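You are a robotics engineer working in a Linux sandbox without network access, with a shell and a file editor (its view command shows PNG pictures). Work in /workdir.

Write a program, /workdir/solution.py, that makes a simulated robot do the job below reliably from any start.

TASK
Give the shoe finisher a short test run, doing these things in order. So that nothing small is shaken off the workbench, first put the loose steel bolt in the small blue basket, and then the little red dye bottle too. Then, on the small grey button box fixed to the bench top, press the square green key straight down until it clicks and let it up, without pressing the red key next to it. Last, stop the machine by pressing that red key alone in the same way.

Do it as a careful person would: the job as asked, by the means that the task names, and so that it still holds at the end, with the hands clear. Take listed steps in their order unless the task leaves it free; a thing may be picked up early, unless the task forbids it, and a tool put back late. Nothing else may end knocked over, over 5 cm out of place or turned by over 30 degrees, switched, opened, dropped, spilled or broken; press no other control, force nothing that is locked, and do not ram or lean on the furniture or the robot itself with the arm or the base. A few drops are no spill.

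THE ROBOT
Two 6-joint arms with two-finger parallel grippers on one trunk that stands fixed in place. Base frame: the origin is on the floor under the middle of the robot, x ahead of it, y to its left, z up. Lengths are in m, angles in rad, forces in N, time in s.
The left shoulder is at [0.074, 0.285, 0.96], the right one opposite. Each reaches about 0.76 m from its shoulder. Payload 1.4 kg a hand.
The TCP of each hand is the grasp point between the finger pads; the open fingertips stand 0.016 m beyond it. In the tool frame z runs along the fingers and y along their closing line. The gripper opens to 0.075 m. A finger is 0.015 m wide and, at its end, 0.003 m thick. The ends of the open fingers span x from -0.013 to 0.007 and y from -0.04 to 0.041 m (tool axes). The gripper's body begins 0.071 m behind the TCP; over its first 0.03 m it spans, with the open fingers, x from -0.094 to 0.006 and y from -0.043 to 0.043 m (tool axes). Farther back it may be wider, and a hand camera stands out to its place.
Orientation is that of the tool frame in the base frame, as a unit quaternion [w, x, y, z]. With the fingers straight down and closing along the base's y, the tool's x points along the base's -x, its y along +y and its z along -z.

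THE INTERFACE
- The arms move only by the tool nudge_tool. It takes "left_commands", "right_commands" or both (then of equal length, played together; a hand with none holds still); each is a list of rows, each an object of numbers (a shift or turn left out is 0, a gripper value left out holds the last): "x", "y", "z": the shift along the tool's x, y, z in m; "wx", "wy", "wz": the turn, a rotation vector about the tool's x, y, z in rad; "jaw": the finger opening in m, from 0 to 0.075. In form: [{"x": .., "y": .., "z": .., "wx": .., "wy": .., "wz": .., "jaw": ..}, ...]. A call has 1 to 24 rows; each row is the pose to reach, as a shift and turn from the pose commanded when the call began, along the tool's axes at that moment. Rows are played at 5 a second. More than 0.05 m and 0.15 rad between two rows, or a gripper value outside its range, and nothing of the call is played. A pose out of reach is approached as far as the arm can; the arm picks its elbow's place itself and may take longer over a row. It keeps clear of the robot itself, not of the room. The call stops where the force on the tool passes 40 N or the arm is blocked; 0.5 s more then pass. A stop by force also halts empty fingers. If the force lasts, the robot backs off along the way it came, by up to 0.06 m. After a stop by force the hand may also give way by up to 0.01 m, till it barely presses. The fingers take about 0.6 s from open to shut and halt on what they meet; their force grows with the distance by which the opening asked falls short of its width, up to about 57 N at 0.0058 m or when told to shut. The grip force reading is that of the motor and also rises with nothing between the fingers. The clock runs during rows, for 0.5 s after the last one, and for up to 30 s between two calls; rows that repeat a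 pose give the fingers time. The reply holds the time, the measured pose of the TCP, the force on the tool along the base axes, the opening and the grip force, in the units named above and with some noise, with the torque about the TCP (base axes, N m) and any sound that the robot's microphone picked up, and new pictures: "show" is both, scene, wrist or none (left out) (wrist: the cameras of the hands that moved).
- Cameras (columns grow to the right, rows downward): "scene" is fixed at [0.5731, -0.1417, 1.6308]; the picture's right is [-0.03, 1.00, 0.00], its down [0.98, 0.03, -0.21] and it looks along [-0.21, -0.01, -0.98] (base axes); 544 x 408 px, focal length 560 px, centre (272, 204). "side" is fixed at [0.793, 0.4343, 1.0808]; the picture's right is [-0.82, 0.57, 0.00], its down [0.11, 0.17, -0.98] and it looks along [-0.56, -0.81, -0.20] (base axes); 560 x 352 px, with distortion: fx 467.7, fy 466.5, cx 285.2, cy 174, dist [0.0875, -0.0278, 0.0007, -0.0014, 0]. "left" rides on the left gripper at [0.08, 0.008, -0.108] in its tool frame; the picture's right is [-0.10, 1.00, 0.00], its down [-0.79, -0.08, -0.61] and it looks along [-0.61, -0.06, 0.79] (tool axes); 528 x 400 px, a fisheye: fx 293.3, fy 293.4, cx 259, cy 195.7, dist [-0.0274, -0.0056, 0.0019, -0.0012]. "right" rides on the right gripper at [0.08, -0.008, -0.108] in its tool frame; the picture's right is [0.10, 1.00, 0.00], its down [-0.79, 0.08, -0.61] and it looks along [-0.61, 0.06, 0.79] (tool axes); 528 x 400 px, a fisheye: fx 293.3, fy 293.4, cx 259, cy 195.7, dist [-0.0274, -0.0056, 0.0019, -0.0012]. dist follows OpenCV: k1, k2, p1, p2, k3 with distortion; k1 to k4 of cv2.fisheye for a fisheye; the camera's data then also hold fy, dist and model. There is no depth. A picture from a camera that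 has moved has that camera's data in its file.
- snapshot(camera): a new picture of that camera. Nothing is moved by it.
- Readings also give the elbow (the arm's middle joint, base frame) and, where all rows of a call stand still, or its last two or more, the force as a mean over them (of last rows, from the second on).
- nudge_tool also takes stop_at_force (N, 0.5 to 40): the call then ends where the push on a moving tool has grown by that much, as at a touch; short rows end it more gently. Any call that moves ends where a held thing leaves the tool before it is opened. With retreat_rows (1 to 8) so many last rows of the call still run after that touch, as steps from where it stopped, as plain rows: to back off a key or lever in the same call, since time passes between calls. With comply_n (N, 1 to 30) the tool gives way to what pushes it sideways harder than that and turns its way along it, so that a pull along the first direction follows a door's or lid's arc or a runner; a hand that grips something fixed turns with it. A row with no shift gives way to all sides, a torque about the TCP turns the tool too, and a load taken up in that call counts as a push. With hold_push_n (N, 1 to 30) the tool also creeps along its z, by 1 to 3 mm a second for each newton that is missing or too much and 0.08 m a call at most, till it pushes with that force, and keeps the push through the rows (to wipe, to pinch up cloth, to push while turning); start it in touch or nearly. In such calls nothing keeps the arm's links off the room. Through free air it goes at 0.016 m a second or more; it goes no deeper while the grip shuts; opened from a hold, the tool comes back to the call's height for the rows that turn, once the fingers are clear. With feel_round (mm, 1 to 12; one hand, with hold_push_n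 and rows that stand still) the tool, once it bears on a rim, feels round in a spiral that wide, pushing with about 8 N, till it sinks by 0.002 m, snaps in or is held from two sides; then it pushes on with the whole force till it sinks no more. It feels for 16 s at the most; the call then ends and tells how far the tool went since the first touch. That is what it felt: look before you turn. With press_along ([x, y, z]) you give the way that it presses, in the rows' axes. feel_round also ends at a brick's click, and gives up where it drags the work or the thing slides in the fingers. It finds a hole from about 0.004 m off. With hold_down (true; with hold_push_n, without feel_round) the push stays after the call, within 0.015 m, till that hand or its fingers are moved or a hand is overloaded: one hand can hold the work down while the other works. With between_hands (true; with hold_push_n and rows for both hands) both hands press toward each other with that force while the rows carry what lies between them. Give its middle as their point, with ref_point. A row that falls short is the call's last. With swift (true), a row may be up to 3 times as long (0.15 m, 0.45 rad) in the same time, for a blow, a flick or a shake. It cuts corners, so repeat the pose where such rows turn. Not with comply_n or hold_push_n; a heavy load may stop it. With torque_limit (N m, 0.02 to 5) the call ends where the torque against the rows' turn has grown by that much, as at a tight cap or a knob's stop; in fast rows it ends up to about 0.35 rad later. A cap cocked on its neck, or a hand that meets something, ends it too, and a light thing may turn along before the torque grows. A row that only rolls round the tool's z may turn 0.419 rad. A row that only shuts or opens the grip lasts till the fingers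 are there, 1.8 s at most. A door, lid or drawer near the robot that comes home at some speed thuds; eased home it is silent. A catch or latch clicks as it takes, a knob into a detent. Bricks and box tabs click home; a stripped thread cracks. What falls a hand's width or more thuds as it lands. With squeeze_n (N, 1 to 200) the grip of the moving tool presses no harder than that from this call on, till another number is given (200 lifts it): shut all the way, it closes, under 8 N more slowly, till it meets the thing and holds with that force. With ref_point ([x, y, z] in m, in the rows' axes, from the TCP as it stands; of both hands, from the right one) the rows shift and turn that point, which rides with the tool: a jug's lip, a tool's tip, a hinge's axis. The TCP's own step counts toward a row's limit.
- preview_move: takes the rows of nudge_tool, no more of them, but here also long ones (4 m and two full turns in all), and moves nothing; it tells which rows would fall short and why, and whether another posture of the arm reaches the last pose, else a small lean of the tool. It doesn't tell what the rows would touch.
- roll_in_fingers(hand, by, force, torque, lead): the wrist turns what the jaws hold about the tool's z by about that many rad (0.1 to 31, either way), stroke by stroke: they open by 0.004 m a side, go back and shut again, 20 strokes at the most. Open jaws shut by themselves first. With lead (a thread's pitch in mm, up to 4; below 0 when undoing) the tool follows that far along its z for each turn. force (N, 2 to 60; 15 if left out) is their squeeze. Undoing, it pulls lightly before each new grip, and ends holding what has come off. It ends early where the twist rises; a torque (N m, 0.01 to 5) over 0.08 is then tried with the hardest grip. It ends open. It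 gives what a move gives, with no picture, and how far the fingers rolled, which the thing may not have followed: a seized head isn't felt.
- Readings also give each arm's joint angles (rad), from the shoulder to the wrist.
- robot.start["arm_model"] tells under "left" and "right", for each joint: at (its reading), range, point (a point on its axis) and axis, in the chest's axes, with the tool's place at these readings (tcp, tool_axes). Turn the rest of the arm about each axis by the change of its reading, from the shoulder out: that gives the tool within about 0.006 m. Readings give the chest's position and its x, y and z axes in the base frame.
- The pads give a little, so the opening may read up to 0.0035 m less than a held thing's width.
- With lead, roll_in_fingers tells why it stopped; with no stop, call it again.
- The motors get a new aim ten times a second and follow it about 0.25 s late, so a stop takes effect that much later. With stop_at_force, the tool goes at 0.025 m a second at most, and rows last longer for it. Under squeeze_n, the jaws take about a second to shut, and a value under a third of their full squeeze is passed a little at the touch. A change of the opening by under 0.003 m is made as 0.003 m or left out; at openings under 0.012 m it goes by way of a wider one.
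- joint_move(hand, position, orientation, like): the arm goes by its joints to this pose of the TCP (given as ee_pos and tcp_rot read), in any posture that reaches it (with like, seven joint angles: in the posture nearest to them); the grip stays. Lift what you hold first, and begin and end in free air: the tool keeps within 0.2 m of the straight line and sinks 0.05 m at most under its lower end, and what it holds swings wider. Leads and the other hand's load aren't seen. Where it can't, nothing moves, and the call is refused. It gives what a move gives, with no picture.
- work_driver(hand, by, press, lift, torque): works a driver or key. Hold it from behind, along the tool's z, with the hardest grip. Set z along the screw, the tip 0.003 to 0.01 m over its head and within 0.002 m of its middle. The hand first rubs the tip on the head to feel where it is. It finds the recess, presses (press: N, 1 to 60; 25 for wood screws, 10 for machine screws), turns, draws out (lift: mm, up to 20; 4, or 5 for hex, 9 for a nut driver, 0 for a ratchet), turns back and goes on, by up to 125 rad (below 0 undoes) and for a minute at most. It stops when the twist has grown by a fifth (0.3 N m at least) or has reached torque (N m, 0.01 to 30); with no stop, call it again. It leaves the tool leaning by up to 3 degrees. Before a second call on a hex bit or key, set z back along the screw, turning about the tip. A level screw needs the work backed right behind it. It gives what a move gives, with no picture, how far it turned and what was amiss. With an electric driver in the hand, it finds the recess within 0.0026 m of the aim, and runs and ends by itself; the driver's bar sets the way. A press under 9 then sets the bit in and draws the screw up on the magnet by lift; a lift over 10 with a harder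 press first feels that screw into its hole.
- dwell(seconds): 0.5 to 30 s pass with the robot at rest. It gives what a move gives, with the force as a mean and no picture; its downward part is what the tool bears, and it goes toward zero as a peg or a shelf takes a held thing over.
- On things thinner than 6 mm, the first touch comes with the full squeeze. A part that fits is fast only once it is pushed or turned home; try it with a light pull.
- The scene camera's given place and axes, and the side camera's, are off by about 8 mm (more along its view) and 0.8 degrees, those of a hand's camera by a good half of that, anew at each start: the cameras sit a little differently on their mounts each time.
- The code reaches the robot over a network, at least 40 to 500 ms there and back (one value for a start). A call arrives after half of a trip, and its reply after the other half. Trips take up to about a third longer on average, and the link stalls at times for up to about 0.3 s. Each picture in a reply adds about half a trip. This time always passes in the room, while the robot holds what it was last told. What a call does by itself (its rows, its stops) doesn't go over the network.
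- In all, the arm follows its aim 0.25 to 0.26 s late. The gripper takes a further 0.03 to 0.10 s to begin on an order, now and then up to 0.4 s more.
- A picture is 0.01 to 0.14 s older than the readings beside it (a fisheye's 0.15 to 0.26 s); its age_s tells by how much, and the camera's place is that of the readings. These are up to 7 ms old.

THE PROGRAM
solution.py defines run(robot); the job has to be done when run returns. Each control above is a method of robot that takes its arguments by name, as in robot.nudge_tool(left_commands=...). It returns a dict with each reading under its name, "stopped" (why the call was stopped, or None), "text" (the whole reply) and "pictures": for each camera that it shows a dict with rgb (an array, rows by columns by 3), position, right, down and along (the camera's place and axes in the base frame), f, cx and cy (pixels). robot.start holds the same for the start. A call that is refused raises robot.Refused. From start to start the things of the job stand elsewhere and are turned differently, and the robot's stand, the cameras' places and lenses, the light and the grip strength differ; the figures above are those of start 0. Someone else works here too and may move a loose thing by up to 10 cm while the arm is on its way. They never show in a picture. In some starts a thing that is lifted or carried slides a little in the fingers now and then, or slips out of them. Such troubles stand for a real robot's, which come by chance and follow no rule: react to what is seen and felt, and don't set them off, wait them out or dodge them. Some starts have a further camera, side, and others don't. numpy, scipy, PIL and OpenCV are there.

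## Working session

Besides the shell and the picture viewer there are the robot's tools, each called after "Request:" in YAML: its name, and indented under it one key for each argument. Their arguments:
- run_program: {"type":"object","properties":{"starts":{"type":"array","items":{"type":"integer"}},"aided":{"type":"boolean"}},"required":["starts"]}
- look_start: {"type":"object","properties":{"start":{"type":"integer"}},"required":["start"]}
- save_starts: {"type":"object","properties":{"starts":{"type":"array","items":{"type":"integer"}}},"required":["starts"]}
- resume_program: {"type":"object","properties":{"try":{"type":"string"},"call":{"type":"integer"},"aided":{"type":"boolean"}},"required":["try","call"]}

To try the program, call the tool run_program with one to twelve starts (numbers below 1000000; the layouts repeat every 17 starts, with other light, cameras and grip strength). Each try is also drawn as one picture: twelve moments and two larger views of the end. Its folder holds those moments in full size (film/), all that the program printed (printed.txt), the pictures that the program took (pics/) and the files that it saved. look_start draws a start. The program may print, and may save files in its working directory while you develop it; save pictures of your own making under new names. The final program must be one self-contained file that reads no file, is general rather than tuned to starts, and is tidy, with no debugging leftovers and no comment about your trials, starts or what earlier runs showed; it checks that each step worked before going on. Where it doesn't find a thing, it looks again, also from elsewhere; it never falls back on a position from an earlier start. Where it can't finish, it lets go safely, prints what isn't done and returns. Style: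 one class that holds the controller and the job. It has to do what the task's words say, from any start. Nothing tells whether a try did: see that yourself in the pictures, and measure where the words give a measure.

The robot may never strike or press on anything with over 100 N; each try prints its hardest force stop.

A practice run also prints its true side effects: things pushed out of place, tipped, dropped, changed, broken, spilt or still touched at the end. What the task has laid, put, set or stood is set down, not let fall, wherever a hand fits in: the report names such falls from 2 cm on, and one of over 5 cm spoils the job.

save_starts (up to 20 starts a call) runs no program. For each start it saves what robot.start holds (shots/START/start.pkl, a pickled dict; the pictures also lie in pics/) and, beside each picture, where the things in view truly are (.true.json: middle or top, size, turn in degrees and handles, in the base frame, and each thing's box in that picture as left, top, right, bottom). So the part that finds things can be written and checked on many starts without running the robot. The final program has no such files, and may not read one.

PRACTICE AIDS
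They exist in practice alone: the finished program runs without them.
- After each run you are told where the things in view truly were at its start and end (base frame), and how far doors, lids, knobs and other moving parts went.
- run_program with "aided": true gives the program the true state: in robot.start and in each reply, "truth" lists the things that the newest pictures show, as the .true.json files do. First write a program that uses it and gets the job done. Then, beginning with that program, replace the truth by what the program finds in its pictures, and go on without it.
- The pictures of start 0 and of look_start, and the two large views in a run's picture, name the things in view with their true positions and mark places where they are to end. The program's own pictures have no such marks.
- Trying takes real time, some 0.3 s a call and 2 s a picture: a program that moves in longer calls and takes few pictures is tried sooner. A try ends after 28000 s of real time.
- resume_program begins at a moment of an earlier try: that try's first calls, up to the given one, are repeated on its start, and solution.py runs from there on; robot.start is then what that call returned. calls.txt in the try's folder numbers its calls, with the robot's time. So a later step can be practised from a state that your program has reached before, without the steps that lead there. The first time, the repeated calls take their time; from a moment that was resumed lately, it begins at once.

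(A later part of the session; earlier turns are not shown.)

```bash
cd /workdir && cat src/c_see.py
```

```text
    # ------------------------------------------------------------------ cameras

    @staticmethod
    def make_view(picture):
        """A picture with its camera and, for each pixel, how well it fits some colours."""
        rgb = np.asarray(picture["rgb"], np.float32)
        r, g, b = np.moveaxis(np.log(blur(rgb, 0.8) + 4), -1, 0)
        warm, yellow = r - g, g - b
        wood = ((warm + yellow > 0.25) & (yellow > np.maximum(0.16, 0.6 * warm))
                & (warm > -0.02) & (warm < 0.55) & (r > np.log(25))).astype(np.uint8)
        wood = cv2.morphologyEx(wood, cv2.MORPH_OPEN, disk(1))
        weight = wood.astype(np.float32)
        wood_warm, wood_yellow = (
            (blur(c * weight, 12) + 0.05 * (np.median(c[wood > 0]) if wood.any() else 0.28))
            / (blur(weight, 12) + 0.05) for c in (warm, yellow))
        hue = warm - np.maximum(yellow, 0.0) * wood_warm / wood_yellow
        cast = np.clip(0.55 - np.median(wood_warm + wood_yellow), -0.17, 0.12)
        blue = ramp(b - r - cast, 0.12, 0.30) * ramp(g, np.log(25), np.log(45))
        glare = ramp(b, np.log(190), np.log(225)) * cv2.dilate(blue, disk(4))
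        blue = np.maximum(blue, glare)
        unlike_wood = np.maximum(ramp(np.abs(hue), 0.10, 0.30), ramp(yellow / wood_yellow, 0.9, 0.3))
        wood = cv2.erode(cv2.morphologyEx(wood, cv2.MORPH_CLOSE, disk(3)), disk(2))
        axes = np.transpose([picture[k] for k in ("right", "down", "along")])
        return Record(
            p=np.array(picture["position"], float), R=Rotation.from_matrix(axes).as_matrix(),
            f=np.array([picture["f"], picture.get("fy", picture["f"])]),
            centre=np.array([picture["cx"], picture["cy"]]) - 0.5,
            dist=np.array(picture.get("dist", np.zeros(5))),
            fisheye=picture.get("model") == "fisheye",
            rgb=rgb, light=np.log(rgb @ np.float32([0.4, 0.45, 0.15]) + 8),
            wood=wood.astype(np.float32), blue=blue,
            thing=unlike_wood * (1 - blue), red=ramp(hue, 0.10, 0.30) * (1 - blue),
            key_red=ramp(warm - np.maximum(yellow, 0.0), 0.2, 0.5),
            key_green=ramp(np.minimum(-warm, 3 * yellow), 0.15, 0.45))

    @staticmethod
    def bend(view, x):
        """The lens's distortion factor at an angle (fisheye) or a tangent (other lenses)."""
        k = view.dist[:4] if view.fisheye else view.dist[:2]
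        return 1 + x * x * np.polyval(k[::-1], x * x)

    def project(self, view, points):
        q = ((points - view.p) @ view.R).astype(np.float32)
        off = np.hypot(q[..., 0], q[..., 1]) + 1e-9
        angle = np.minimum(np.arctan2(off, q[..., 2]), 1.3)
        x = angle if view.fisheye else np.tan(angle)
        scale = x * self.bend(view, np.minimum(x, 1.3)) / off
        return q[..., :2] * scale[..., None] * view.f + view.centre

    def ray(self, view, pixel):
        m = (np.asarray(pixel, float) - view.centre) / view.f
        x = off = np.linalg.norm(m) + 1e-9
        for _ in range(8):
            x = off / self.bend(view, x)
        angle = x if view.fisheye else np.arctan(x)
        return view.R @ np.append(m * np.sin(angle) / off, np.cos(angle))

    def at_height(self, view, pixel, z):
        ray = self.ray(view, pixel)
        return view.p + ray * (z - view.p[2]) / ray[2]

    @staticmethod
    def pick_pixels(image, pixels):
        """Values at a table of pixels; NaN outside the picture."""
        pixels = pixels.astype(np.float32)
        return np.concatenate([
            cv2.remap(image, pixels[i:i + 30000], None, cv2.INTER_LINEAR, borderValue=np.nan)
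            for i in range(0, len(pixels), 30000)])

    def sample(self, view, image, points):
        return self.pick_pixels(image, self.project(view, points))

    def cover(self, view, points):
        """The pixels of a view that the hull of these points covers."""
        hull = cv2.convexHull(np.rint(self.project(view, points)).astype(np.int32))
        return cv2.fillConvexPoly(np.zeros(view.light.shape, np.uint8), hull, 1)

    def climb(self, score, seed, spread, widths, count=250):
        """Maximise score(trials, width) around a seed, from coarse widths to fine ones."""
        mean, floor = np.array(seed, float), np.diag(np.square(spread))
        cover = floor
        for width in widths:
            trials = self.random.multivariate_normal(mean, cover, count)
            trials[0] = mean
            best = trials[np.argsort(-score(trials, width))[:max(15, count // 50)]]
            mean, cover = best.mean(axis=0), 1.5 * np.cov(best.T) + 1e-3 * floor
        return mean

    # ------------------------------------------------------------------ the map

    @staticmethod
    def grain(light, wood):
        """The fine pattern of the wood with even contrast, and where it is seen."""
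        mask = (wood > 0.98).astype(np.float32)
        light = np.nan_to_num(light)
        fine = masked_blur(light, mask, 0.9) - masked_blur(light, mask, 3.5)
        return mask * fine / np.sqrt(masked_blur(fine * fine, mask, 7) + 0.004 ** 2), mask

    def make_map(self, view):
        cells = np.moveaxis(np.indices(MAP_CELLS), 0, -1) * MAP_STEP + MAP_CORNER
        points = np.dstack([cells, np.full(MAP_CELLS, self.bench)])
        grain, mask = self.grain(self.sample(view, view.light, points),
                                 self.sample(view, view.wood, points))
        self.map = Record(points=points, grain=grain, mask=mask, view=view,
                          slope=np.dstack(np.gradient(grain, MAP_STEP)))
        solid = cv2.morphologyEx(mask, cv2.MORPH_OPEN, disk(4)).astype(np.uint8)
        parts = cv2.connectedComponents(solid)[1]
        top = parts == 1 + np.argmax(np.bincount(parts.ravel())[1:])
        self.map.beside = 1 - self.cover(view, points[top]).astype(np.float32)

    def flatten(self, view, points):
        """The grain that a view shows at these points of the bench top."""
        pixels = self.project(view, points)
        distance = np.linalg.norm(points - view.p, axis=-1)
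        near = ramp(view.f[0] * MAP_STEP / distance, 1.3, 3.0).astype(np.float32)
        light = ((1 - near) * self.pick_pixels(view.light, pixels)
                 + near * self.pick_pixels(blur(view.light, 1.2), pixels))
        steep = view.p[2] - self.bench > 0.42 * distance
        return self.grain(light, self.pick_pixels(view.wood, pixels) * steep)

    @staticmethod
    def flow(view, points, pivot):
        """How flattened points move when the camera is shifted and turned about the pivot."""
        rays = points - view.p
        motion = np.zeros((len(points), 3, 6))
        motion[..., :3] = np.eye(3)
        motion[..., 3:] = np.moveaxis(np.cross(np.eye(3)[:, None], points - pivot), 0, -1)
        return motion[:, :2] - (rays[:, :2] / rays[:, 2:])[..., None] * motion[:, 2:]

    def match_patches(self, view, window, pivot, doubt, reach):
        """The camera motion on which most patches of grain agree, or None."""
        points, half = self.map.points[window], 12
        grain, mask = self.flatten(view, points)
        padded = np.pad(self.map.grain[window], reach)
        fits, places = [], []
        for i, j in product(*(range(0, n - 2 * half, 16) for n in mask.shape)):
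            patch = np.s_[i:i + 2 * half, j:j + 2 * half]
            if mask[patch].mean() > 0.7:
                around = padded[i:i + 2 * (half + reach), j:j + 2 * (half + reach)]
                fits.append(np.maximum(cv2.matchTemplate(around, grain[patch], cv2.TM_CCORR), 0))
                places.append(points[i + half, j + half])
        if len(fits) < 6:
            return None
        flow = self.flow(view, np.array(places), pivot).reshape(-1, 6) / MAP_STEP

        def agreement(motions, width):
            smooth = np.array([blur(fit * fit, width) for fit in fits])
            cells = np.rint(motions @ flow.T).astype(int).reshape(len(motions), -1, 2)
            cells = np.clip(cells + reach, 0, 2 * reach)
            return smooth[np.arange(len(fits)), cells[..., 0], cells[..., 1]].sum(axis=1)

        widths = np.geomspace(reach / 10, 0.5, 4 + reach // 8)
        return self.climb(agreement, np.zeros(6), doubt, widths, count=3000)

    def register(self, view, pivot, doubt):
        """Move a view's camera till its wood grain lies on the map's; tell if it then does."""
        ahead = self.ray(view, view.centre)
        height = view.p[2] - self.bench
        middle = (view.p[:2] + 0.5 * height * ahead[:2] - MAP_CORNER) / MAP_STEP
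        half = int(min(0.3, 1.8 * height) / MAP_STEP)
        window = tuple(slice(max(int(m) - half, 0), max(int(m) + half, 0)) for m in middle)
        points, known = self.map.points[window], self.map.grain[window]
        if min(known.shape) < 40:
            return False
        pivot, total = np.array(pivot), np.zeros(6)

        def displace(motion):
            rotation = turn(motion[3:])
            view.p, view.R = pivot + motion[:3] + rotation @ (view.p - pivot), rotation @ view.R
            pivot[:] += motion[:3]
            total[:] += motion

        close = np.minimum(doubt, np.repeat([0.005, 0.02], 3))
        for spread, reach in ([(doubt, 40)] if doubt[0] > 0.008 else []) + [(close, 12)]:
            motion = self.match_patches(view, window, pivot, spread, reach)
            if motion is not None:
                displace(motion)
        for _ in range(8):
            grain, mask = self.flatten(view, points)
            mask *= self.map.mask[window]
            likeness = mask * blur(grain * known, 7) / np.sqrt(
                blur(grain * grain * mask, 7) * blur(known * known * mask, 7) + 1e-3)
            weight = ramp(likeness, 0.2, 1.2) ** 2 * cv2.erode(mask, disk(1)) / 20
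            used = weight > 0
            if used.sum() < 1500:
                return False
            flow = self.flow(view, points[used], pivot)
            a, b = (np.einsum("ni,nij->nj", slope[used], flow) for slope in
                    (self.map.slope[window], np.dstack(np.gradient(grain, MAP_STEP))))
            normal = (a.T * weight[used]) @ b
            motion = np.linalg.solve((normal + normal.T) / 2 + np.diag(doubt ** -2.0),
                                     (a + b).T @ (weight * (grain - known))[used] / 2
                                     - total / doubt ** 2)
            displace(motion)
            if np.abs(motion / np.repeat([1, 5], 3)).max() < 1e-4:
                break
        view.likeness = likeness.sum() / mask.sum()
        return view.likeness > 0.52 and np.abs(total / doubt).max() < 5

    def fit_mount(self, view):
        """How far a hand camera sits from its given place, by the open fingers' outline.

        The view's camera is given in the tool's frame."""
        outline = np.concatenate([
            np.linspace(a, b, 2 * n + 1)[1::2] for a, b, n in
            zip(FINGER_OUTLINE, FINGER_OUTLINE[1:], (14, 8, 1, 2, 3, 14))])
        tangents = np.repeat(unit(np.diff(FINGER_OUTLINE, axis=0)), (14, 8, 1, 2, 3, 14), axis=0)
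        outline[:, 1] += JAW_WIDE / 2
        points = np.vstack([outline, outline * [1, -1, 1]])
        tangents = np.vstack([tangents, tangents * [-1, 1, -1]])

        def sharpness(offsets, width):
            shifted = points - offsets[:, None]
            pixels = self.project(view, shifted)
            along = unit(self.project(view, shifted + 0.001 * tangents) - pixels)
            out = width * along[..., ::-1] * [-1, 1]
            light = blur(view.light, 0.6 * width)
            step = self.pick_pixels(light, pixels + out) - self.pick_pixels(light, pixels - out)
            return np.tanh(np.nan_to_num(step)).mean(axis=1)

        grid = np.array(list(product(*(np.arange(-n, n + 1, 2) for n in (16, 12, 22))))) / 1000
        seed = grid[np.argmax(sharpness(grid, 3.0))]
        return self.climb(sharpness, seed, [0.002] * 3, (2.5, 2, 1.5, 1.2, 1, 1, 1, 1))

    # ------------------------------------------------------------------ finding things

    @staticmethod
    def rod_outline(eye, middle, axis, profile, length, grow):
        """Points on the outline of round things seen from the eye, grown by a margin."""
        side = unit(np.cross(axis, middle - eye) + 1e-9)[:, None]
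        axis, middle = axis[:, None], middle[:, None]
        away = np.cross(side, axis)
        along, radius = profile[:, :1] - length / 2, profile[:, 1:] + grow
        parts = [middle + along[1:-1] * axis + s * radius[1:-1] * side for s in (-1, 1)]
        arc = np.radians([[25], [57], [90], [123], [155]])
        for end, outward in ((0, -1), (-1, 1)):
            centre = middle + (along[end] + outward * grow) * axis
            facing = np.sign(outward * dot(eye - centre, axis))[..., None]
            parts.append(centre + radius[end] * (np.cos(arc) * side + facing * np.sin(arc) * away))
        return np.concatenate(parts, axis=1)

    def contrast(self, view, image, inside, outside):
        """The step across an outline; its weakest third counts more, as it must be closed."""
        step = np.nan_to_num(self.sample(view, image, inside) - self.sample(view, image, outside))
        weakest = np.sort(step, axis=1)[:, :step.shape[1] // 3]
        return 0.7 * step.mean(axis=1) + 0.3 * np.maximum(weakest, 0).mean(axis=1)

    @staticmethod
    def margin(view, points, width):
        """The width, widened by the blur of the view at these points."""
        return np.hypot(width, 1.8 * np.linalg.norm(points[0] - view.p) / view.f[0])

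    def rod_fit(self, view, name, middle, axis, width):
        """How well a bolt or bottle in these poses fits the view, from 0 to about 1."""
        profile, width = PROFILES[name], self.margin(view, middle, width)
        length, inner = profile[-1, 0], min(width, profile[-1, 1] - 0.001)

        def part(image, shape):
            return self.contrast(view, image, *(
                self.rod_outline(view.p, middle, axis, shape, length, g) for g in (-inner, width)))

        fit = part(view.bolt if name == "bolt" else view.thing, profile)
        return fit if name == "bolt" else 0.75 * fit + 0.35 * part(view.red, BOTTLE_BODY)

    def rod_pose(self, name, upright, trials):
        """Middles and axes of a bolt or bottle that rests at trials of (x, y, yaw)."""
        profile = PROFILES[name]
        height = profile[-1, 0] / 2 if upright else profile[[0, -1], 1].mean()
        middle = np.column_stack([trials[:, :2], np.full(len(trials), self.bench + height)])
        if self.things.get("basket"):
            middle[:, 2] += BASKET_FLOOR * (self.basket_distance(middle) < 0)
        slope = (profile[-1, 1] - profile[0, 1]) / profile[-1, 0]
        axis = np.tile(UP, (len(trials), 1)) if upright else unit(heading(trials[:, 2]) + slope * UP)
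        return middle, axis

    def box_fit(self, view, image, foot, yaw, half, height, width):
        """How well upright boxes, standing on these points, fit a colour image of the view."""
        inside, outside, width = [], [], self.margin(view, foot, width)
        for side in range(4):
            normal = heading(yaw + side * np.pi / 2)
            along = np.cross(UP, normal)
            wall, span = foot + half[side % 2] * normal, half[1 - side % 2]
            facing = dot(view.p - wall, normal)[:, None] > 0
            edge = wall + np.where(facing, 0.0, height) * UP
            out = unit(np.cross(along, edge - view.p))
            out *= np.sign(dot(out, edge - foot - height / 2 * UP))[:, None]
            steps = np.linspace(-0.92, 0.92, max(5, int(span * 150)))[:, None] * span
            line = edge[:, None] + steps * along[:, None]
            inside.append(line - width * out[:, None])
            outside.append(line + width * out[:, None])
        return self.contrast(view, image, np.hstack(inside), np.hstack(outside))

    def bolt_image(self, view):
        """What may be steel.  In the basket it mirrors the blue, but is greyer or darker."""
        basket = self.things.get("basket")
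        if not basket:
            return view.thing
        corners = np.array([(1, 1), (1, -1), (-1, -1), (-1, 1)])
        edge = np.linspace(corners, np.roll(corners, 1, axis=0), 8).reshape(-1, 2)
        axes = heading(basket.yaw + np.array([0, np.pi / 2]))
        outer, inner = (basket.p + edge * (BASKET_HALF + grow) @ axes
                        for grow in (0.002, -BASKET_WALL - 0.002))
        whole = self.cover(view, np.vstack([outer, outer + BASKET_HEIGHT * UP]))
        floor = (self.cover(view, inner + BASKET_FLOOR * UP)
                 * self.cover(view, inner + BASKET_HEIGHT * UP))
        size = int(0.016 * view.f[0] / np.linalg.norm(basket.p - view.p))
        usual = cv2.medianBlur(view.rgb.astype(np.uint8), 2 * min(size, 40) + 1)
        red, _, blue = np.moveaxis(np.log((usual + 4.0) / (blur(view.rgb, 0.8) + 4)), -1, 0)
        greyer = ramp(blue - red, 0.03, 0.12) * floor
        steel = greyer + ramp(blue, 0.05, 0.25) * cv2.dilate(greyer, disk(size // 4))
        steel = np.where(floor * np.isfinite(view.thing), np.minimum(steel, 1.0), np.nan)
        return np.where(whole, steel, view.thing).astype(np.float32)

    def find(self, name, views, expected=None, lenient=False):
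        """The best fit of a loose thing, near its expected place if there is one, or None."""
        if name == "bolt":
            for view in views:
                view.bolt = self.bolt_image(view)
        best = max((self.find_as(name, upright, views, expected)
                    for upright in ((True, False) if name == "bottle" else (False,))),
                   key=lambda thing: thing.support * (1.15 if thing.upright else 1.0))
        if best.support and expected is not None and np.linalg.norm(best.p - expected) < 0.025:
            lenient = True
        return best if best.score > (0.65 if lenient else 1.0) * SEEN[name] else None

    def find_as(self, name, upright, views, expected):
        step, yaws, widths = {"bolt": (0.003, 20, (3, 2.5, 2, 1.5, 1.5, 1.5)),
                              "bottle": (0.005, 1 if upright else 16, (5, 4, 3, 2, 1.5, 1.5)),
                              "basket": (0.009, 15, (8, 6, 4, 3, 2, 2, 2))}[name]
        widths = np.array(widths) / 1000

        def fits(trials, width):
            if name == "basket":
                foot = np.column_stack([trials[:, :2], np.full(len(trials), self.bench)])
                return np.array([self.box_fit(view, view.blue, foot, trials[:, 2], BASKET_HALF,
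                                              BASKET_HEIGHT, width) for view in views])
            pose = self.rod_pose(name, upright, trials)
            return np.array([self.rod_fit(view, name, *pose, width) for view in views])

        def score(trials, width):
            each = fits(trials, width)
            return (each * np.abs(each)).sum(axis=0) * (1 + self.nearness(trials, expected))

        best = Record(name=name, upright=upright, score=0.0, support=0.0)
        cells = self.likely_cells(name, upright, views, step, expected)
        if not len(cells):
            return best
        angles = np.arange(yaws) * (np.pi if name == "basket" else 2 * np.pi) / yaws
        trials = np.column_stack([np.repeat(cells, yaws, axis=0), np.tile(angles, len(cells))])
        rough = score(trials, widths[0])
        for _ in range(4):
            seed = trials[np.argmax(rough)]
            trial = self.climb(score, seed, (step, step, 0.12), widths, count=150)[None]
            support = score(trial, widths[-1])[0]
            if support > best.support:
                best.support, best.score = support, fits(trial, widths[-1]).max()
                best.p, best.yaw = np.append(trial[0, :2], self.bench), trial[0, 2]
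                if name != "basket":
                    (best.p,), (best.axis,) = self.rod_pose(name, upright, trial)
            rough[(np.linalg.norm(trials[:, :2] - seed[:2], axis=1) < 0.02)
                  & (np.cos(trials[:, 2] - seed[2]) > 0.5)] = -1
            if rough.max() < 0.3 * best.support:
                break
        return best

    @staticmethod
    def nearness(places, expected):
        if expected is None:
            return 0.0
        return 0.6 * np.exp(-np.square((places[:, :2] - expected[:2]) / 0.03).sum(axis=1))

    def likely_cells(self, name, upright, views, step, expected):
        """The free places near a given one where the views show most of the thing's colour."""
        cells = np.moveaxis(np.mgrid[0.15:0.78:step, -0.65:0.65:step], 0, -1)
        height = {"bolt": 0.005, "bottle": 0.06 if upright else 0.013, "basket": 0.04}[name]
        points = np.dstack([cells, np.full(cells.shape[:2], self.bench + height)])
        likely = np.zeros(cells.shape[:2])
        for view in views:
            image = getattr(view, {"basket": "blue", "bolt": "bolt", "bottle": "thing"}[name])
            shown = self.sample(view, image, points)
            shown = np.nan_to_num(shown, nan=0.3)
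            if name == "basket":
                spot = blur(shown, 0.02 / step)
            else:
                size = PROFILES[name][-1, 1] / step
                spot = blur(shown, 0.6 * size) - cv2.morphologyEx(
                    shown, cv2.MORPH_OPEN, disk(int(2 * size) + 1))
            steep = view.p[2] - points[..., 2] > 0.45 * np.linalg.norm(points - view.p, axis=-1)
            likely += steep * np.maximum(spot, 0) ** 2
        if expected is not None:
            distance = np.linalg.norm(cells - expected[:2], axis=-1)
            likely = (likely + (distance < 0.011)) * (distance < 0.14)
        likely *= sum(np.linalg.norm(cells - p[:2], axis=-1) < 0.02 for p in self.missed[name]) < 2
        ground = points - height * UP
        likely *= ~(self.sample(self.map.view, self.map.beside, ground) > 0.5)
        for middle, yaw, half, _ in self.fixtures():
            likely *= self.box_distance(ground, middle, yaw, half) > 0
        order = np.argsort(-likely.ravel())[:min(300, np.sum(likely > 0.05))]
        return cells.reshape(-1, 2)[order]

    def fixtures(self):
        """The button box, its conduit and the isolator panel as (middle, yaw, half, height)."""
        red = self.keys["red"]
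        along = unit(red - self.keys["green"])
        away = np.cross(UP, along)
        away *= np.sign(away @ red)
        yaw = np.arctan2(along[1], along[0])
        return [(red + a * along + b * away, yaw, np.array(half), height)
                for a, b, half, height in FIXTURES]

    def basket_distance(self, points):
        """Level distance from the basket's outer wall; below zero within it."""
        basket = self.things["basket"]
        return self.box_distance(points, basket.p, basket.yaw, BASKET_HALF)

    @staticmethod
    def box_distance(points, middle, yaw, half):
        axes = heading(yaw + np.array([0, np.pi / 2]))
        beyond = np.abs((points - middle) @ axes.T) - half
        return np.linalg.norm(np.maximum(beyond, 0), axis=-1) + np.minimum(beyond.max(axis=-1), 0)

    def key_pixels(self, view):
        """The pixels of the green and the red key: two like, solid patches side by side."""
        patches = []
        for image in (view.key_green, view.key_red):
            solid = cv2.morphologyEx((image > 0.5).astype(np.uint8), cv2.MORPH_OPEN, disk(1))
            outlines = cv2.findContours(cv2.morphologyEx(solid, cv2.MORPH_CLOSE, disk(2)),
                                        cv2.RETR_EXTERNAL, cv2.CHAIN_APPROX_NONE)[0]
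            moments = [cv2.moments(cv2.convexHull(outline)) for outline in outlines]
            patches.append([(np.array([m["m10"], m["m01"]]) / m["m00"], np.sqrt(m["m00"]) + 1)
                            for m in moments if m["m00"] > 30])
        best, least = None, 0.5
        for (green, green_size), (red, red_size) in product(*patches):
            between = self.pick_pixels(view.thing, np.linspace(green, red, 9)[None, 3:6]).mean()
            spacing = 2 * np.linalg.norm(green - red) / (green_size + red_size)
            misfit = (abs(np.log(green_size / red_size)) + 0.5 * (1 - between)
                      + abs(np.log(spacing * KEY_SIDE / KEY_SPACING + 1e-9)))
            if misfit < least:
                best, least = (green, red), misfit
        return best


    def find_keys(self, view):
        """Place the keys, and with them the bench top, by their spacing in a view."""
        pixels = self.key_pixels(view)
        if pixels:
            green, red = (self.at_height(view, pixel, view.p[2] - 1.0) for pixel in pixels)
            level = view.p[2] - KEY_SPACING / np.linalg.norm(green - red)
            self.keys = {colour: self.at_height(view, pixel, level)
                         for colour, pixel in zip(("green", "red"), pixels)}
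            self.bench = level - KEY_LEVEL
        return bool(pixels)

    def fit_keys(self, view):
        """How far a close view shows the two keys from their places on the map, or None."""
        along = self.keys["red"] - self.keys["green"]

        def fit(shifts, width):
            yaw = np.full(len(shifts), np.arctan2(along[1], along[0]))
            return np.mean([
                self.box_fit(view, image, self.keys[colour] - KEY_HEIGHT / 2 * UP + shifts, yaw,
                             (KEY_SIDE / 2,) * 2, KEY_HEIGHT, width)
                for colour, image in (("green", view.key_green), ("red", view.key_red))], axis=0)

        def score(shifts, width):
            return fit(shifts, width) * np.exp(-np.square(shifts / 0.05).sum(axis=1))

        grid = np.array(list(product(*(np.arange(-n, n + 1, 3) for n in (24, 24, 12))))) / 1000
        shift = self.climb(score, grid[np.argmax(score(grid, 0.003))], [0.003] * 3,
                           np.array([3, 2.5, 2, 1.5, 1, 1, 1]) / 1000)
        view.key_fit = fit(shift[None], 0.0015)[0]
        return shift if view.key_fit > 0.55 else None
```

```bash
cd /workdir && cat src/d_arm.py src/e_plan.py
```

```text
    # ------------------------------------------------------------------ the arms

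    def make_arm(self, name, side):
        """An arm's state.  Its true pose is its reading, moved by shift and turned by twist."""
        start = self.robot.start
        arm = Record(name=name, side=side, base=start["chest position"] + ARM_BASE * [1, side, 1],
                     shift=np.zeros(3), twist=np.eye(3), unseen=np.inf, held=None, parked=False,
                     offset=np.zeros(6), play=np.zeros(6))
        self.read(arm, start)
        arm.command = arm.q
        view = self.make_view(start["pictures"][name])
        arm.camera_p, arm.camera_R = (view.p - arm.p) @ arm.R, arm.R.T @ view.R
        return arm

    def read(self, arm, reply):
        arm.p = np.array(reply[f"{arm.name}_ee_pos"], float)
        arm.R = Rotation.from_quat(np.roll(reply[f"{arm.name}_tcp_rot"], -1)).as_matrix()
        arm.q = self.joints(arm, arm.p, arm.R)[0]
        arm.gap = reply[f"{arm.name}_finger_gap"]

    @staticmethod
    def pose(arm):
        return arm.p + arm.shift, arm.R @ arm.twist

    @staticmethod
    def tool_pose(arm, q):
        """The readings of the tool's pose at these joint angles."""
        leans = np.cumsum(q[..., 1:4], axis=-1)
        wrist = (arm.base + (SHOULDER_OUT + np.sin(leans) @ LINKS)[..., None] * heading(q[..., 0])
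                 + (np.cos(leans) @ LINKS)[..., None] * UP)
        angles = np.concatenate([leans[..., 2:], q[..., 4:]], axis=-1)
        R = turn(q[..., :1] * UP) @ Rotation.from_euler("YXZ", angles).as_matrix()
        return wrist - R @ WRIST, R

    @staticmethod
    def joints(arm, p, R):
        """The joint angles for these readings, and how far they are from the arm's limits."""
        wrist = p + R @ WRIST - arm.base
        azimuth = np.arctan2(wrist[..., 1], wrist[..., 0])
        lean, side, spin = Rotation.from_matrix(
            turn(-azimuth[..., None] * UP) @ R).as_euler("YXZ").T
        lean = lean % (2 * np.pi)
        upper, fore, last = LINKS
        out = np.hypot(wrist[..., 0], wrist[..., 1]) - SHOULDER_OUT - last * np.sin(lean)
        up = wrist[..., 2] - last * np.cos(lean)
        span = np.hypot(out, up)
        elbow = np.arccos(np.clip((span ** 2 - upper ** 2 - fore ** 2) / (2 * upper * fore), -1, 1))
        shoulder = np.arctan2(out, up) - np.arctan2(fore * np.sin(elbow), upper + fore * np.cos(elbow))
        q = np.stack([azimuth, shoulder, elbow, lean - shoulder - elbow, side, spin], axis=-1)
        room = np.minimum(q - JOINT_LIMITS[0], JOINT_LIMITS[1] - q).min(axis=-1)
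        return q, np.minimum(room, 8 * (upper + fore - span))

    def move(self, arm, p, R, pace=0.03, jaw=None, push=None):
        """Bring the TCP to a pose along a straight line, by pace a row.

        The joints are led by their play and by the offset that they last showed in free air.
        With push, the hand is expected to touch, and is made to press down with that force."""
        p, R = p - arm.shift, R @ arm.twist.T
        share = np.linspace(0, 1, 120)[:, None]
        goal = self.joints(arm, p, R)[0]
        turning = self.tool_pose(arm, arm.q + share * (goal - arm.q))[1]
        path = self.joints(arm, arm.p + share * (p - arm.p), turning)[0]
        plays = [arm.play]
        for step in np.diff(path, axis=0):
            plays.append(np.clip(plays[-1] + 6 * step, -JOINT_PLAY, JOINT_PLAY))
        commands = path + arm.offset + plays
        commands += (1 - share) * (arm.command - commands[0])
        if push:
            levers = (self.tool_pose(arm, goal + 1e-3 * np.eye(6))[0] - p)[:, 2] / 1e-3
            commands -= share * push * levers / JOINT_STIFFNESS
        commands[1:] = np.clip(commands[1:], *JOINT_LIMITS)
        places, axes = self.tool_pose(arm, commands)
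        shifts = np.linalg.norm(np.diff(places, axis=0), axis=1)
        turns = np.linalg.norm(turn_vector(axes[1:] @ np.swapaxes(axes[:-1], 1, 2)), axis=1)
        rows = np.append(0, np.cumsum(np.maximum(shifts, turns / 3.5) / pace + 1e-9))
        easing = rows[-1] - min(rows[-1], 1.0) * np.array([0.4, 0.12, 0.0, 0.0])
        times = np.append(np.linspace(0, easing[0], int(easing[0]) + 2)[1:], easing[1:])
        commands = np.transpose([np.interp(times, rows, joint) for joint in commands.T])
        arm.play, arm.parked = plays[-1], False
        arm.unseen += np.linalg.norm(p - arm.p) + 0.15 * np.linalg.norm(goal - arm.q)
        reply = self.send(arm, commands, jaw)
        if push is None:
            if arm.p[2] - p[2] > 0.005 and reply[f"{arm.name}_wrist_force"][2] > 7:
                raise InterruptedError("the hand has met something on its way")
            lag = np.clip(arm.command - arm.q - arm.offset - arm.play, -0.04, 0.04)
            play = np.clip(arm.play + 0.6 * lag, -JOINT_PLAY, JOINT_PLAY)
            arm.offset, arm.play = arm.offset + lag - (play - arm.play), play
        return reply

    def send(self, arm, commands, jaw, **options):
        """Play joint commands as rows of the tool; a stop or a lost thing is a setback."""
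        for first in range(0, len(commands), 24):
            batch = commands[first:first + 24]
            p, R = self.tool_pose(arm, arm.command)
            places, axes = self.tool_pose(arm, batch)
            rows = [dict(zip(("x", "y", "z", "wx", "wy", "wz"), row), **(
                {} if jaw is None else {"jaw": jaw}))
                for row in np.hstack([(places - p) @ R, turn_vector(R.T @ axes)]).tolist()]
            reply = self.robot.nudge_tool(**{f"{arm.name}_commands": rows}, **options)
            self.read(arm, reply)
            arm.command = arm.q if reply["stopped"] else batch[-1]
            if arm.held and arm.gap < JAW_EMPTY:
                name, arm.held = arm.held.name, None
                raise InterruptedError(f"the {name} has left the fingers")
            if reply["stopped"]:
                raise InterruptedError(reply["stopped"])
        return reply

    def set_jaw(self, arm, jaw, **options):
        """Open or shut the fingers, again if the call is stopped before they are there."""
        for _ in range(3):
            with suppress(InterruptedError):
                self.send(arm, np.tile(arm.command, (3, 1)), jaw, **options)
                return

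    def touch_down(self, arm, p, R, early=0.02):
        """Lower the hand to where it should touch, and on till it sinks no more."""
        self.move(arm, p, R, pace=0.01, push=0)
        if self.pose(arm)[0][2] - p[2] > early:
            raise InterruptedError("the hand has touched too early")
        for depth in (0.005, 0.010, 0.015, 0.020):
            height = arm.p[2]
            self.move(arm, p - depth * UP, R, pace=0.005, push=0)
            if height - arm.p[2] < 0.0025:
                return
        raise InterruptedError("nothing is met where it should be")

    def rise(self, arm):
        """Go straight up till clear of the loose things, then back to travelling height."""
        p, R = self.pose(arm)
        hanging = 0.06 if arm.held and arm.held.name == "bottle" else TIP
        above, hover = self.route(p, R, max(self.bench + BASKET_HEIGHT + hanging - p[2], 0.0))
        if above[2] > p[2] + 0.005:
            self.move(arm, above, R, pace=0.015)
        if hover[2] > above[2] + 0.005:
            self.move(arm, hover, R)

    def travel(self, arm, p, R, jaw=None):
        """Go to a high pose, with the other arm out of the way."""
        for other in self.arms:
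            if other is not arm:
                self.park(other)
        self.move(arm, p, R, pace=0.025 if arm.held else 0.038, jaw=jaw)

    def park(self, arm):
        if not arm.parked:
            self.rise(arm)
            rest = arm.base + [0.19, arm.side * 0.12, 0.04]
            self.move(arm, rest, attitude(0.0, 0.15), pace=0.038)
            arm.parked = True

    def snapshot(self, camera):
        return self.make_view(self.robot.snapshot(camera=camera)["pictures"][camera])

    def look(self, arm, view=None):
        """A view from the hand, which also brings the hand's shift and twist up to date."""
        view = view or self.snapshot(arm.name)
        p, R = self.pose(arm)
        for doubt in ((0.004, 0.012), (0.010, 0.03), (0.016, 0.06))[int(arm.unseen > 0.2):]:
            view.p, view.R = p + R @ arm.camera_p, R @ arm.camera_R
            view.registered = self.map and self.register(view, p, np.repeat(doubt, 3))
            if view.registered:
                R = view.R @ arm.camera_R.T
                arm.shift, arm.twist = view.p - R @ arm.camera_p - arm.p, arm.R.T @ R
                arm.unseen = 0.0
                break
        p, R = self.pose(arm)
        view.p, view.R = p + R @ arm.camera_p, R @ arm.camera_R
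        for side in (-1, 1):
            finger = (FINGER_OUTLINE + [0, arm.gap / 2, 0]) * [1, side, 1]
            hidden = cv2.dilate(self.cover(view, p + finger @ R.T), disk(3)) > 0
            for image in (view.thing, view.red, view.blue, view.key_green, view.key_red):
                image[hidden] = np.nan
        return view

    def face(self, arm, target, spin=0.0):
        """Turn the hand's camera on a place of the bench, from high up; spin turns it aside."""
        offset = (target - arm.base) * [1, 1, 0]
        yaw = np.arctan2(offset[1], offset[0])
        out = np.clip(np.linalg.norm(offset) - 0.10 * np.cos(spin), 0.24, 0.44)
        tilt = np.interp(out, (0.24, 0.44), (0.05, 0.2 + 0.2 * np.cos(spin)))
        p = np.append((arm.base + out * heading(yaw))[:2], self.bench + VIEWING_HEIGHT)
        self.rise(arm)
        self.travel(arm, p, attitude(yaw, tilt) @ turn(-spin * UP),
                    jaw=None if arm.held else JAW_WIDE)

    # ------------------------------------------------------------------ planning

    @staticmethod
    def finger_points(gap):
        """Points on the edges of the fingers, in the tool's frame."""
        height = np.arange(0, 0.076, 0.005)
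        back = -np.interp(height, (0, 0.039, 0.055, 0.075), (0.013, 0.042, 0.058, 0.089))
        thick = np.interp(height, (0, 0.056, 0.075), (0.003, 0.020, 0.024))
        return np.vstack([
            np.column_stack([0.007 + (back - 0.007) * share,
                             side * (gap / 2 + (1 - 0.6 * share) * thick), TIP - height])
            for share in (0.0, 0.3, 0.65, 1.0) for side in (-1, 1)])

    def obstacles(self, but):
        """What stands on the bench, as boxes of (middle, yaw, half sizes, height)."""
        boxes = self.fixtures()
        for name, thing in self.things.items():
            if thing and name not in but:
                if name == "basket":
                    half, height = BASKET_HALF, BASKET_HEIGHT
                else:
                    length, radius = PROFILES[name][-1, 0], PROFILES[name][0, 1]
                    half = np.array([radius if thing.upright else length / 2, radius])
                    height = length if thing.upright else 2 * radius
                boxes.append((thing.p, thing.yaw, half, height))
        return boxes

    def clearance(self, points, boxes):
        return np.min([np.maximum(self.box_distance(points, middle, yaw, half),
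                                  points[..., 2] - self.bench - height)
                       for middle, yaw, half, height in boxes], axis=(0, -1))

    def is_hidden(self, view, thing):
        """Whether the view can't show much of a bolt or bottle at its known place."""
        length = PROFILES[thing.name][-1, 0]
        points = thing.p + np.outer(np.linspace(-0.45, 0.45, 7) * length, thing.axis)
        sight = np.linspace(points, view.p, 40, axis=1)
        image = self.bolt_image(view) if thing.name == "bolt" else view.thing
        return np.mean((self.clearance(sight, self.obstacles([thing.name])) < 0)
                       | np.isnan(self.sample(view, image, points))) > 0.25

    def room_in_basket(self, points):
        """How far points are within the basket's walls or above its rim."""
        return np.maximum(-self.basket_distance(points) - BASKET_WALL,
                          points[..., 2] - self.bench - BASKET_HEIGHT).min(axis=-1)

    def route(self, p, R, rise):
        """The way out from a pose: a place straight above it, then one at travelling height."""
        above, back = p + rise * UP, UP - R[..., 2]
        climb = np.maximum(self.bench + TRAVEL_HEIGHT - above[..., 2:], 0.0)
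        return above, above + back / back[..., 2:] * climb

    def reach_cost(self, arm, places, R):
        room = np.min([self.joints(arm, p - arm.shift, R @ arm.twist.T)[1] for p in places], axis=0)
        return 3 * shortfall(room, 0.25) + WORST_COST * (room < 0.03)

    def repeat_cost(self, arm, p, R):
        """A pose that was tried before and has not worked is avoided."""
        return sum(3 * np.exp(-np.square((p - plan.p) / 0.02).sum(axis=1)
                              - np.square((R - plan.R) / 0.5).sum(axis=(1, 2)))
                   for plan in self.tried if plan.arm is arm)

    def pose_cost(self, arm, p, R, rise, fingers, boxes):
        """The cost of poses of a hand in the open: for reach, for tight room and for tilt."""
        hand = np.vstack([fingers, HAND_BODY]) @ np.swapaxes(R, 1, 2)
        above, hover = self.route(p, R, rise)
        clear = np.minimum(self.clearance(hand + p[:, None], boxes),
                           self.clearance(hand[:, len(fingers):] + hover[:, None], boxes))
        return (self.reach_cost(arm, (p, above, hover), R) + self.repeat_cost(arm, p, R)
                + 2 * shortfall(clear, 0.02) + 3 * shortfall(clear, 0.005) + 4 * (1 + R[:, 2, 2]))

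    def plan_pick(self, arm, thing, jaw):
        """The best grip on a thing that also lets this arm bring it to the basket."""
        if thing.upright:
            yaws, rolls, slides = np.arange(0, 2 * np.pi, np.pi / 12), [0.0], [0.0]
        else:
            yaws, rolls = thing.yaw + np.array([0, np.pi]), np.linspace(-0.5, 0.5, 11)
            slides = (-0.01, 0.0, 0.008, 0.015)
        yaw, pitch, roll, slide = np.transpose(list(
            product(yaws, np.linspace(-0.5, 0.9, 21), rolls, slides)))
        R, fingers = attitude(yaw, pitch, roll), self.finger_points(jaw)
        p = thing.p + np.outer(slide, thing.axis) - R @ [-0.001, 0.0, TIP - 0.005]
        p[:, 2] = (self.bench + BOTTLE_GRIP_HEIGHT * thing.upright
                   - (R[:, 2] @ fingers.T).min(axis=1))
        rise = 0.045 if thing.upright else 0.014 + 1.4 * PROFILES[thing.name][0, 1]
        cost = (self.pose_cost(arm, p, R, rise, fingers, self.obstacles([thing.name]))
                + 2 * np.square(roll / 0.4) + np.square(slide / np.where(slide > 0, 0.014, 0.008))
                + 3 * shortfall(jaw - THICKNESS[thing.name], 0.022))
        basket = self.things["basket"].p
        toward = np.arctan2(*(basket - arm.base)[1::-1])
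        entry = np.tile(basket + 0.14 * UP - 0.015 * heading(toward), (len(p), 1))
        tilt = np.minimum(pitch + (0.0 if thing.upright else 0.6), 0.9)
        cost += 0.7 * self.reach_cost(arm, [entry], attitude(toward, tilt))
        best = np.argmin(cost)
        return Record(arm=arm, p=p[best], R=R[best], rise=rise, jaw=jaw, cost=cost[best])

    def plan_place(self, arm):
        """The best pose to let go of the held thing, low down in the basket."""
        held, basket = arm.held, self.things["basket"]
        profile = PROFILES[held.name]
        length, radius = profile[-1, 0], profile[0, 1]
        ends = np.outer([-1, 1], held.axis * length / 2)
        fingers = self.finger_points(JAW_TO_RELEASE[held.name])
        rest = np.array([np.arctan2(-held.up[0], -held.up[2]), np.arcsin(held.up[1])])
        leeway = 0.05 if held.upright else 0.45
        others = self.obstacles([held.name, "basket"])
        boxes = self.obstacles([held.name])

        def poses(trials):
            along, across, fall = trials[:, :1], trials[:, 1:2], np.abs(trials[:, 2:3])
            R = attitude(trials[:, 3], *(rest + leeway * trials[:, 4:]).T)
            fall = 0 * fall if held.upright else fall
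            height = np.abs(R[:, 2] @ ends[0])[:, None] + (0.0 if held.upright else radius)
            middle = (basket.p + along * heading(basket.yaw) + across * heading(basket.yaw + np.pi / 2)
                      + (BASKET_FLOOR + fall + height) * UP)
            return middle - R @ held.p, R, middle, fall

        def cost(trials):
            p, R, middle, fall = poses(trials)
            turned = np.swapaxes(R, 1, 2)
            thing = middle[:, None] + ends @ turned
            level = thing * [1, 1, 0] + self.bench * UP
            hand = p[:, None] + fingers @ turned
            tight = np.minimum(self.room_in_basket(hand), self.clearance(hand, others))
            body = self.clearance(p[:, None] + HAND_BODY @ turned, boxes)
            room = np.minimum(self.room_in_basket(level), self.clearance(level, others)) - radius
            places = (p, *self.route(p, R, BASKET_HEIGHT + 0.008 - fall))
            return (self.reach_cost(arm, places, R) + self.repeat_cost(arm, p, R)
                    + 3 * shortfall(tight, 0.007)
                    + 3 * shortfall(body, 0.008) + 3 * shortfall(room, 0.012)
                    + np.square(fall[:, 0] / 0.011) + np.square(trials[:, 4:]).sum(axis=1)
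                    + 2 * (1 + R[:, 2, 2])
                    + (held.name == "bolt") * 1.5 * shortfall(np.abs(trials[:, 0]), 0.036))

        bounds = np.array([0.045, 0.012, 0.025, np.pi, 1.2, 1.2])
        trials = self.random.uniform(-bounds, bounds, (5000, 6))
        rough, found = cost(trials), []
        for _ in range(4):
            seed = trials[np.argmin(rough)]
            found.append(self.climb(lambda t, _: -cost(t), seed, bounds / [5, 3, 5, 12, 4, 4], range(8)))
            rough[(trials[:, 0] * seed[0] > 0) & (np.cos(trials[:, 3] - seed[3]) > 0.7)] = np.inf
        best = np.array([min(found, key=lambda trial: cost(trial[None])[0])])
        (p,), (R,), _, ((fall,),) = poses(best)
        return Record(arm=arm, p=p, R=R, rise=BASKET_HEIGHT + 0.008 - fall, jaw=None, cost=cost(best)[0],
                      fall=fall, trial=best[0])

    def plan_press(self, arm, colour):
        """The best pose of the shut fingers on the middle of a key."""
        yaw, pitch, roll = np.transpose(list(product(
            np.arange(-2.4, 2.5, 0.2), np.linspace(0, 0.9, 14), np.linspace(-0.6, 0.6, 7))))
        R = attitude(yaw, pitch, roll)
        fingers = self.finger_points(0.0)
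        contact = np.column_stack([np.interp(pitch, (0, 0.2), (-0.002, 0.005)), 0 * yaw, TIP + 0 * yaw])
        p = self.keys[colour] - np.einsum("nij,nj->ni", R, contact)
        p[:, 2] = self.keys[colour][2] + KEY_HEIGHT / 2 - (R[:, 2] @ fingers.T).min(axis=1)
        cost = np.square(roll / 0.4) + self.pose_cost(arm, p, R, 0.014, fingers, self.obstacles([])[1:])
        best = np.argmin(cost)
        return Record(arm=arm, p=p[best], R=R[best], rise=0.014, cost=cost[best])
```

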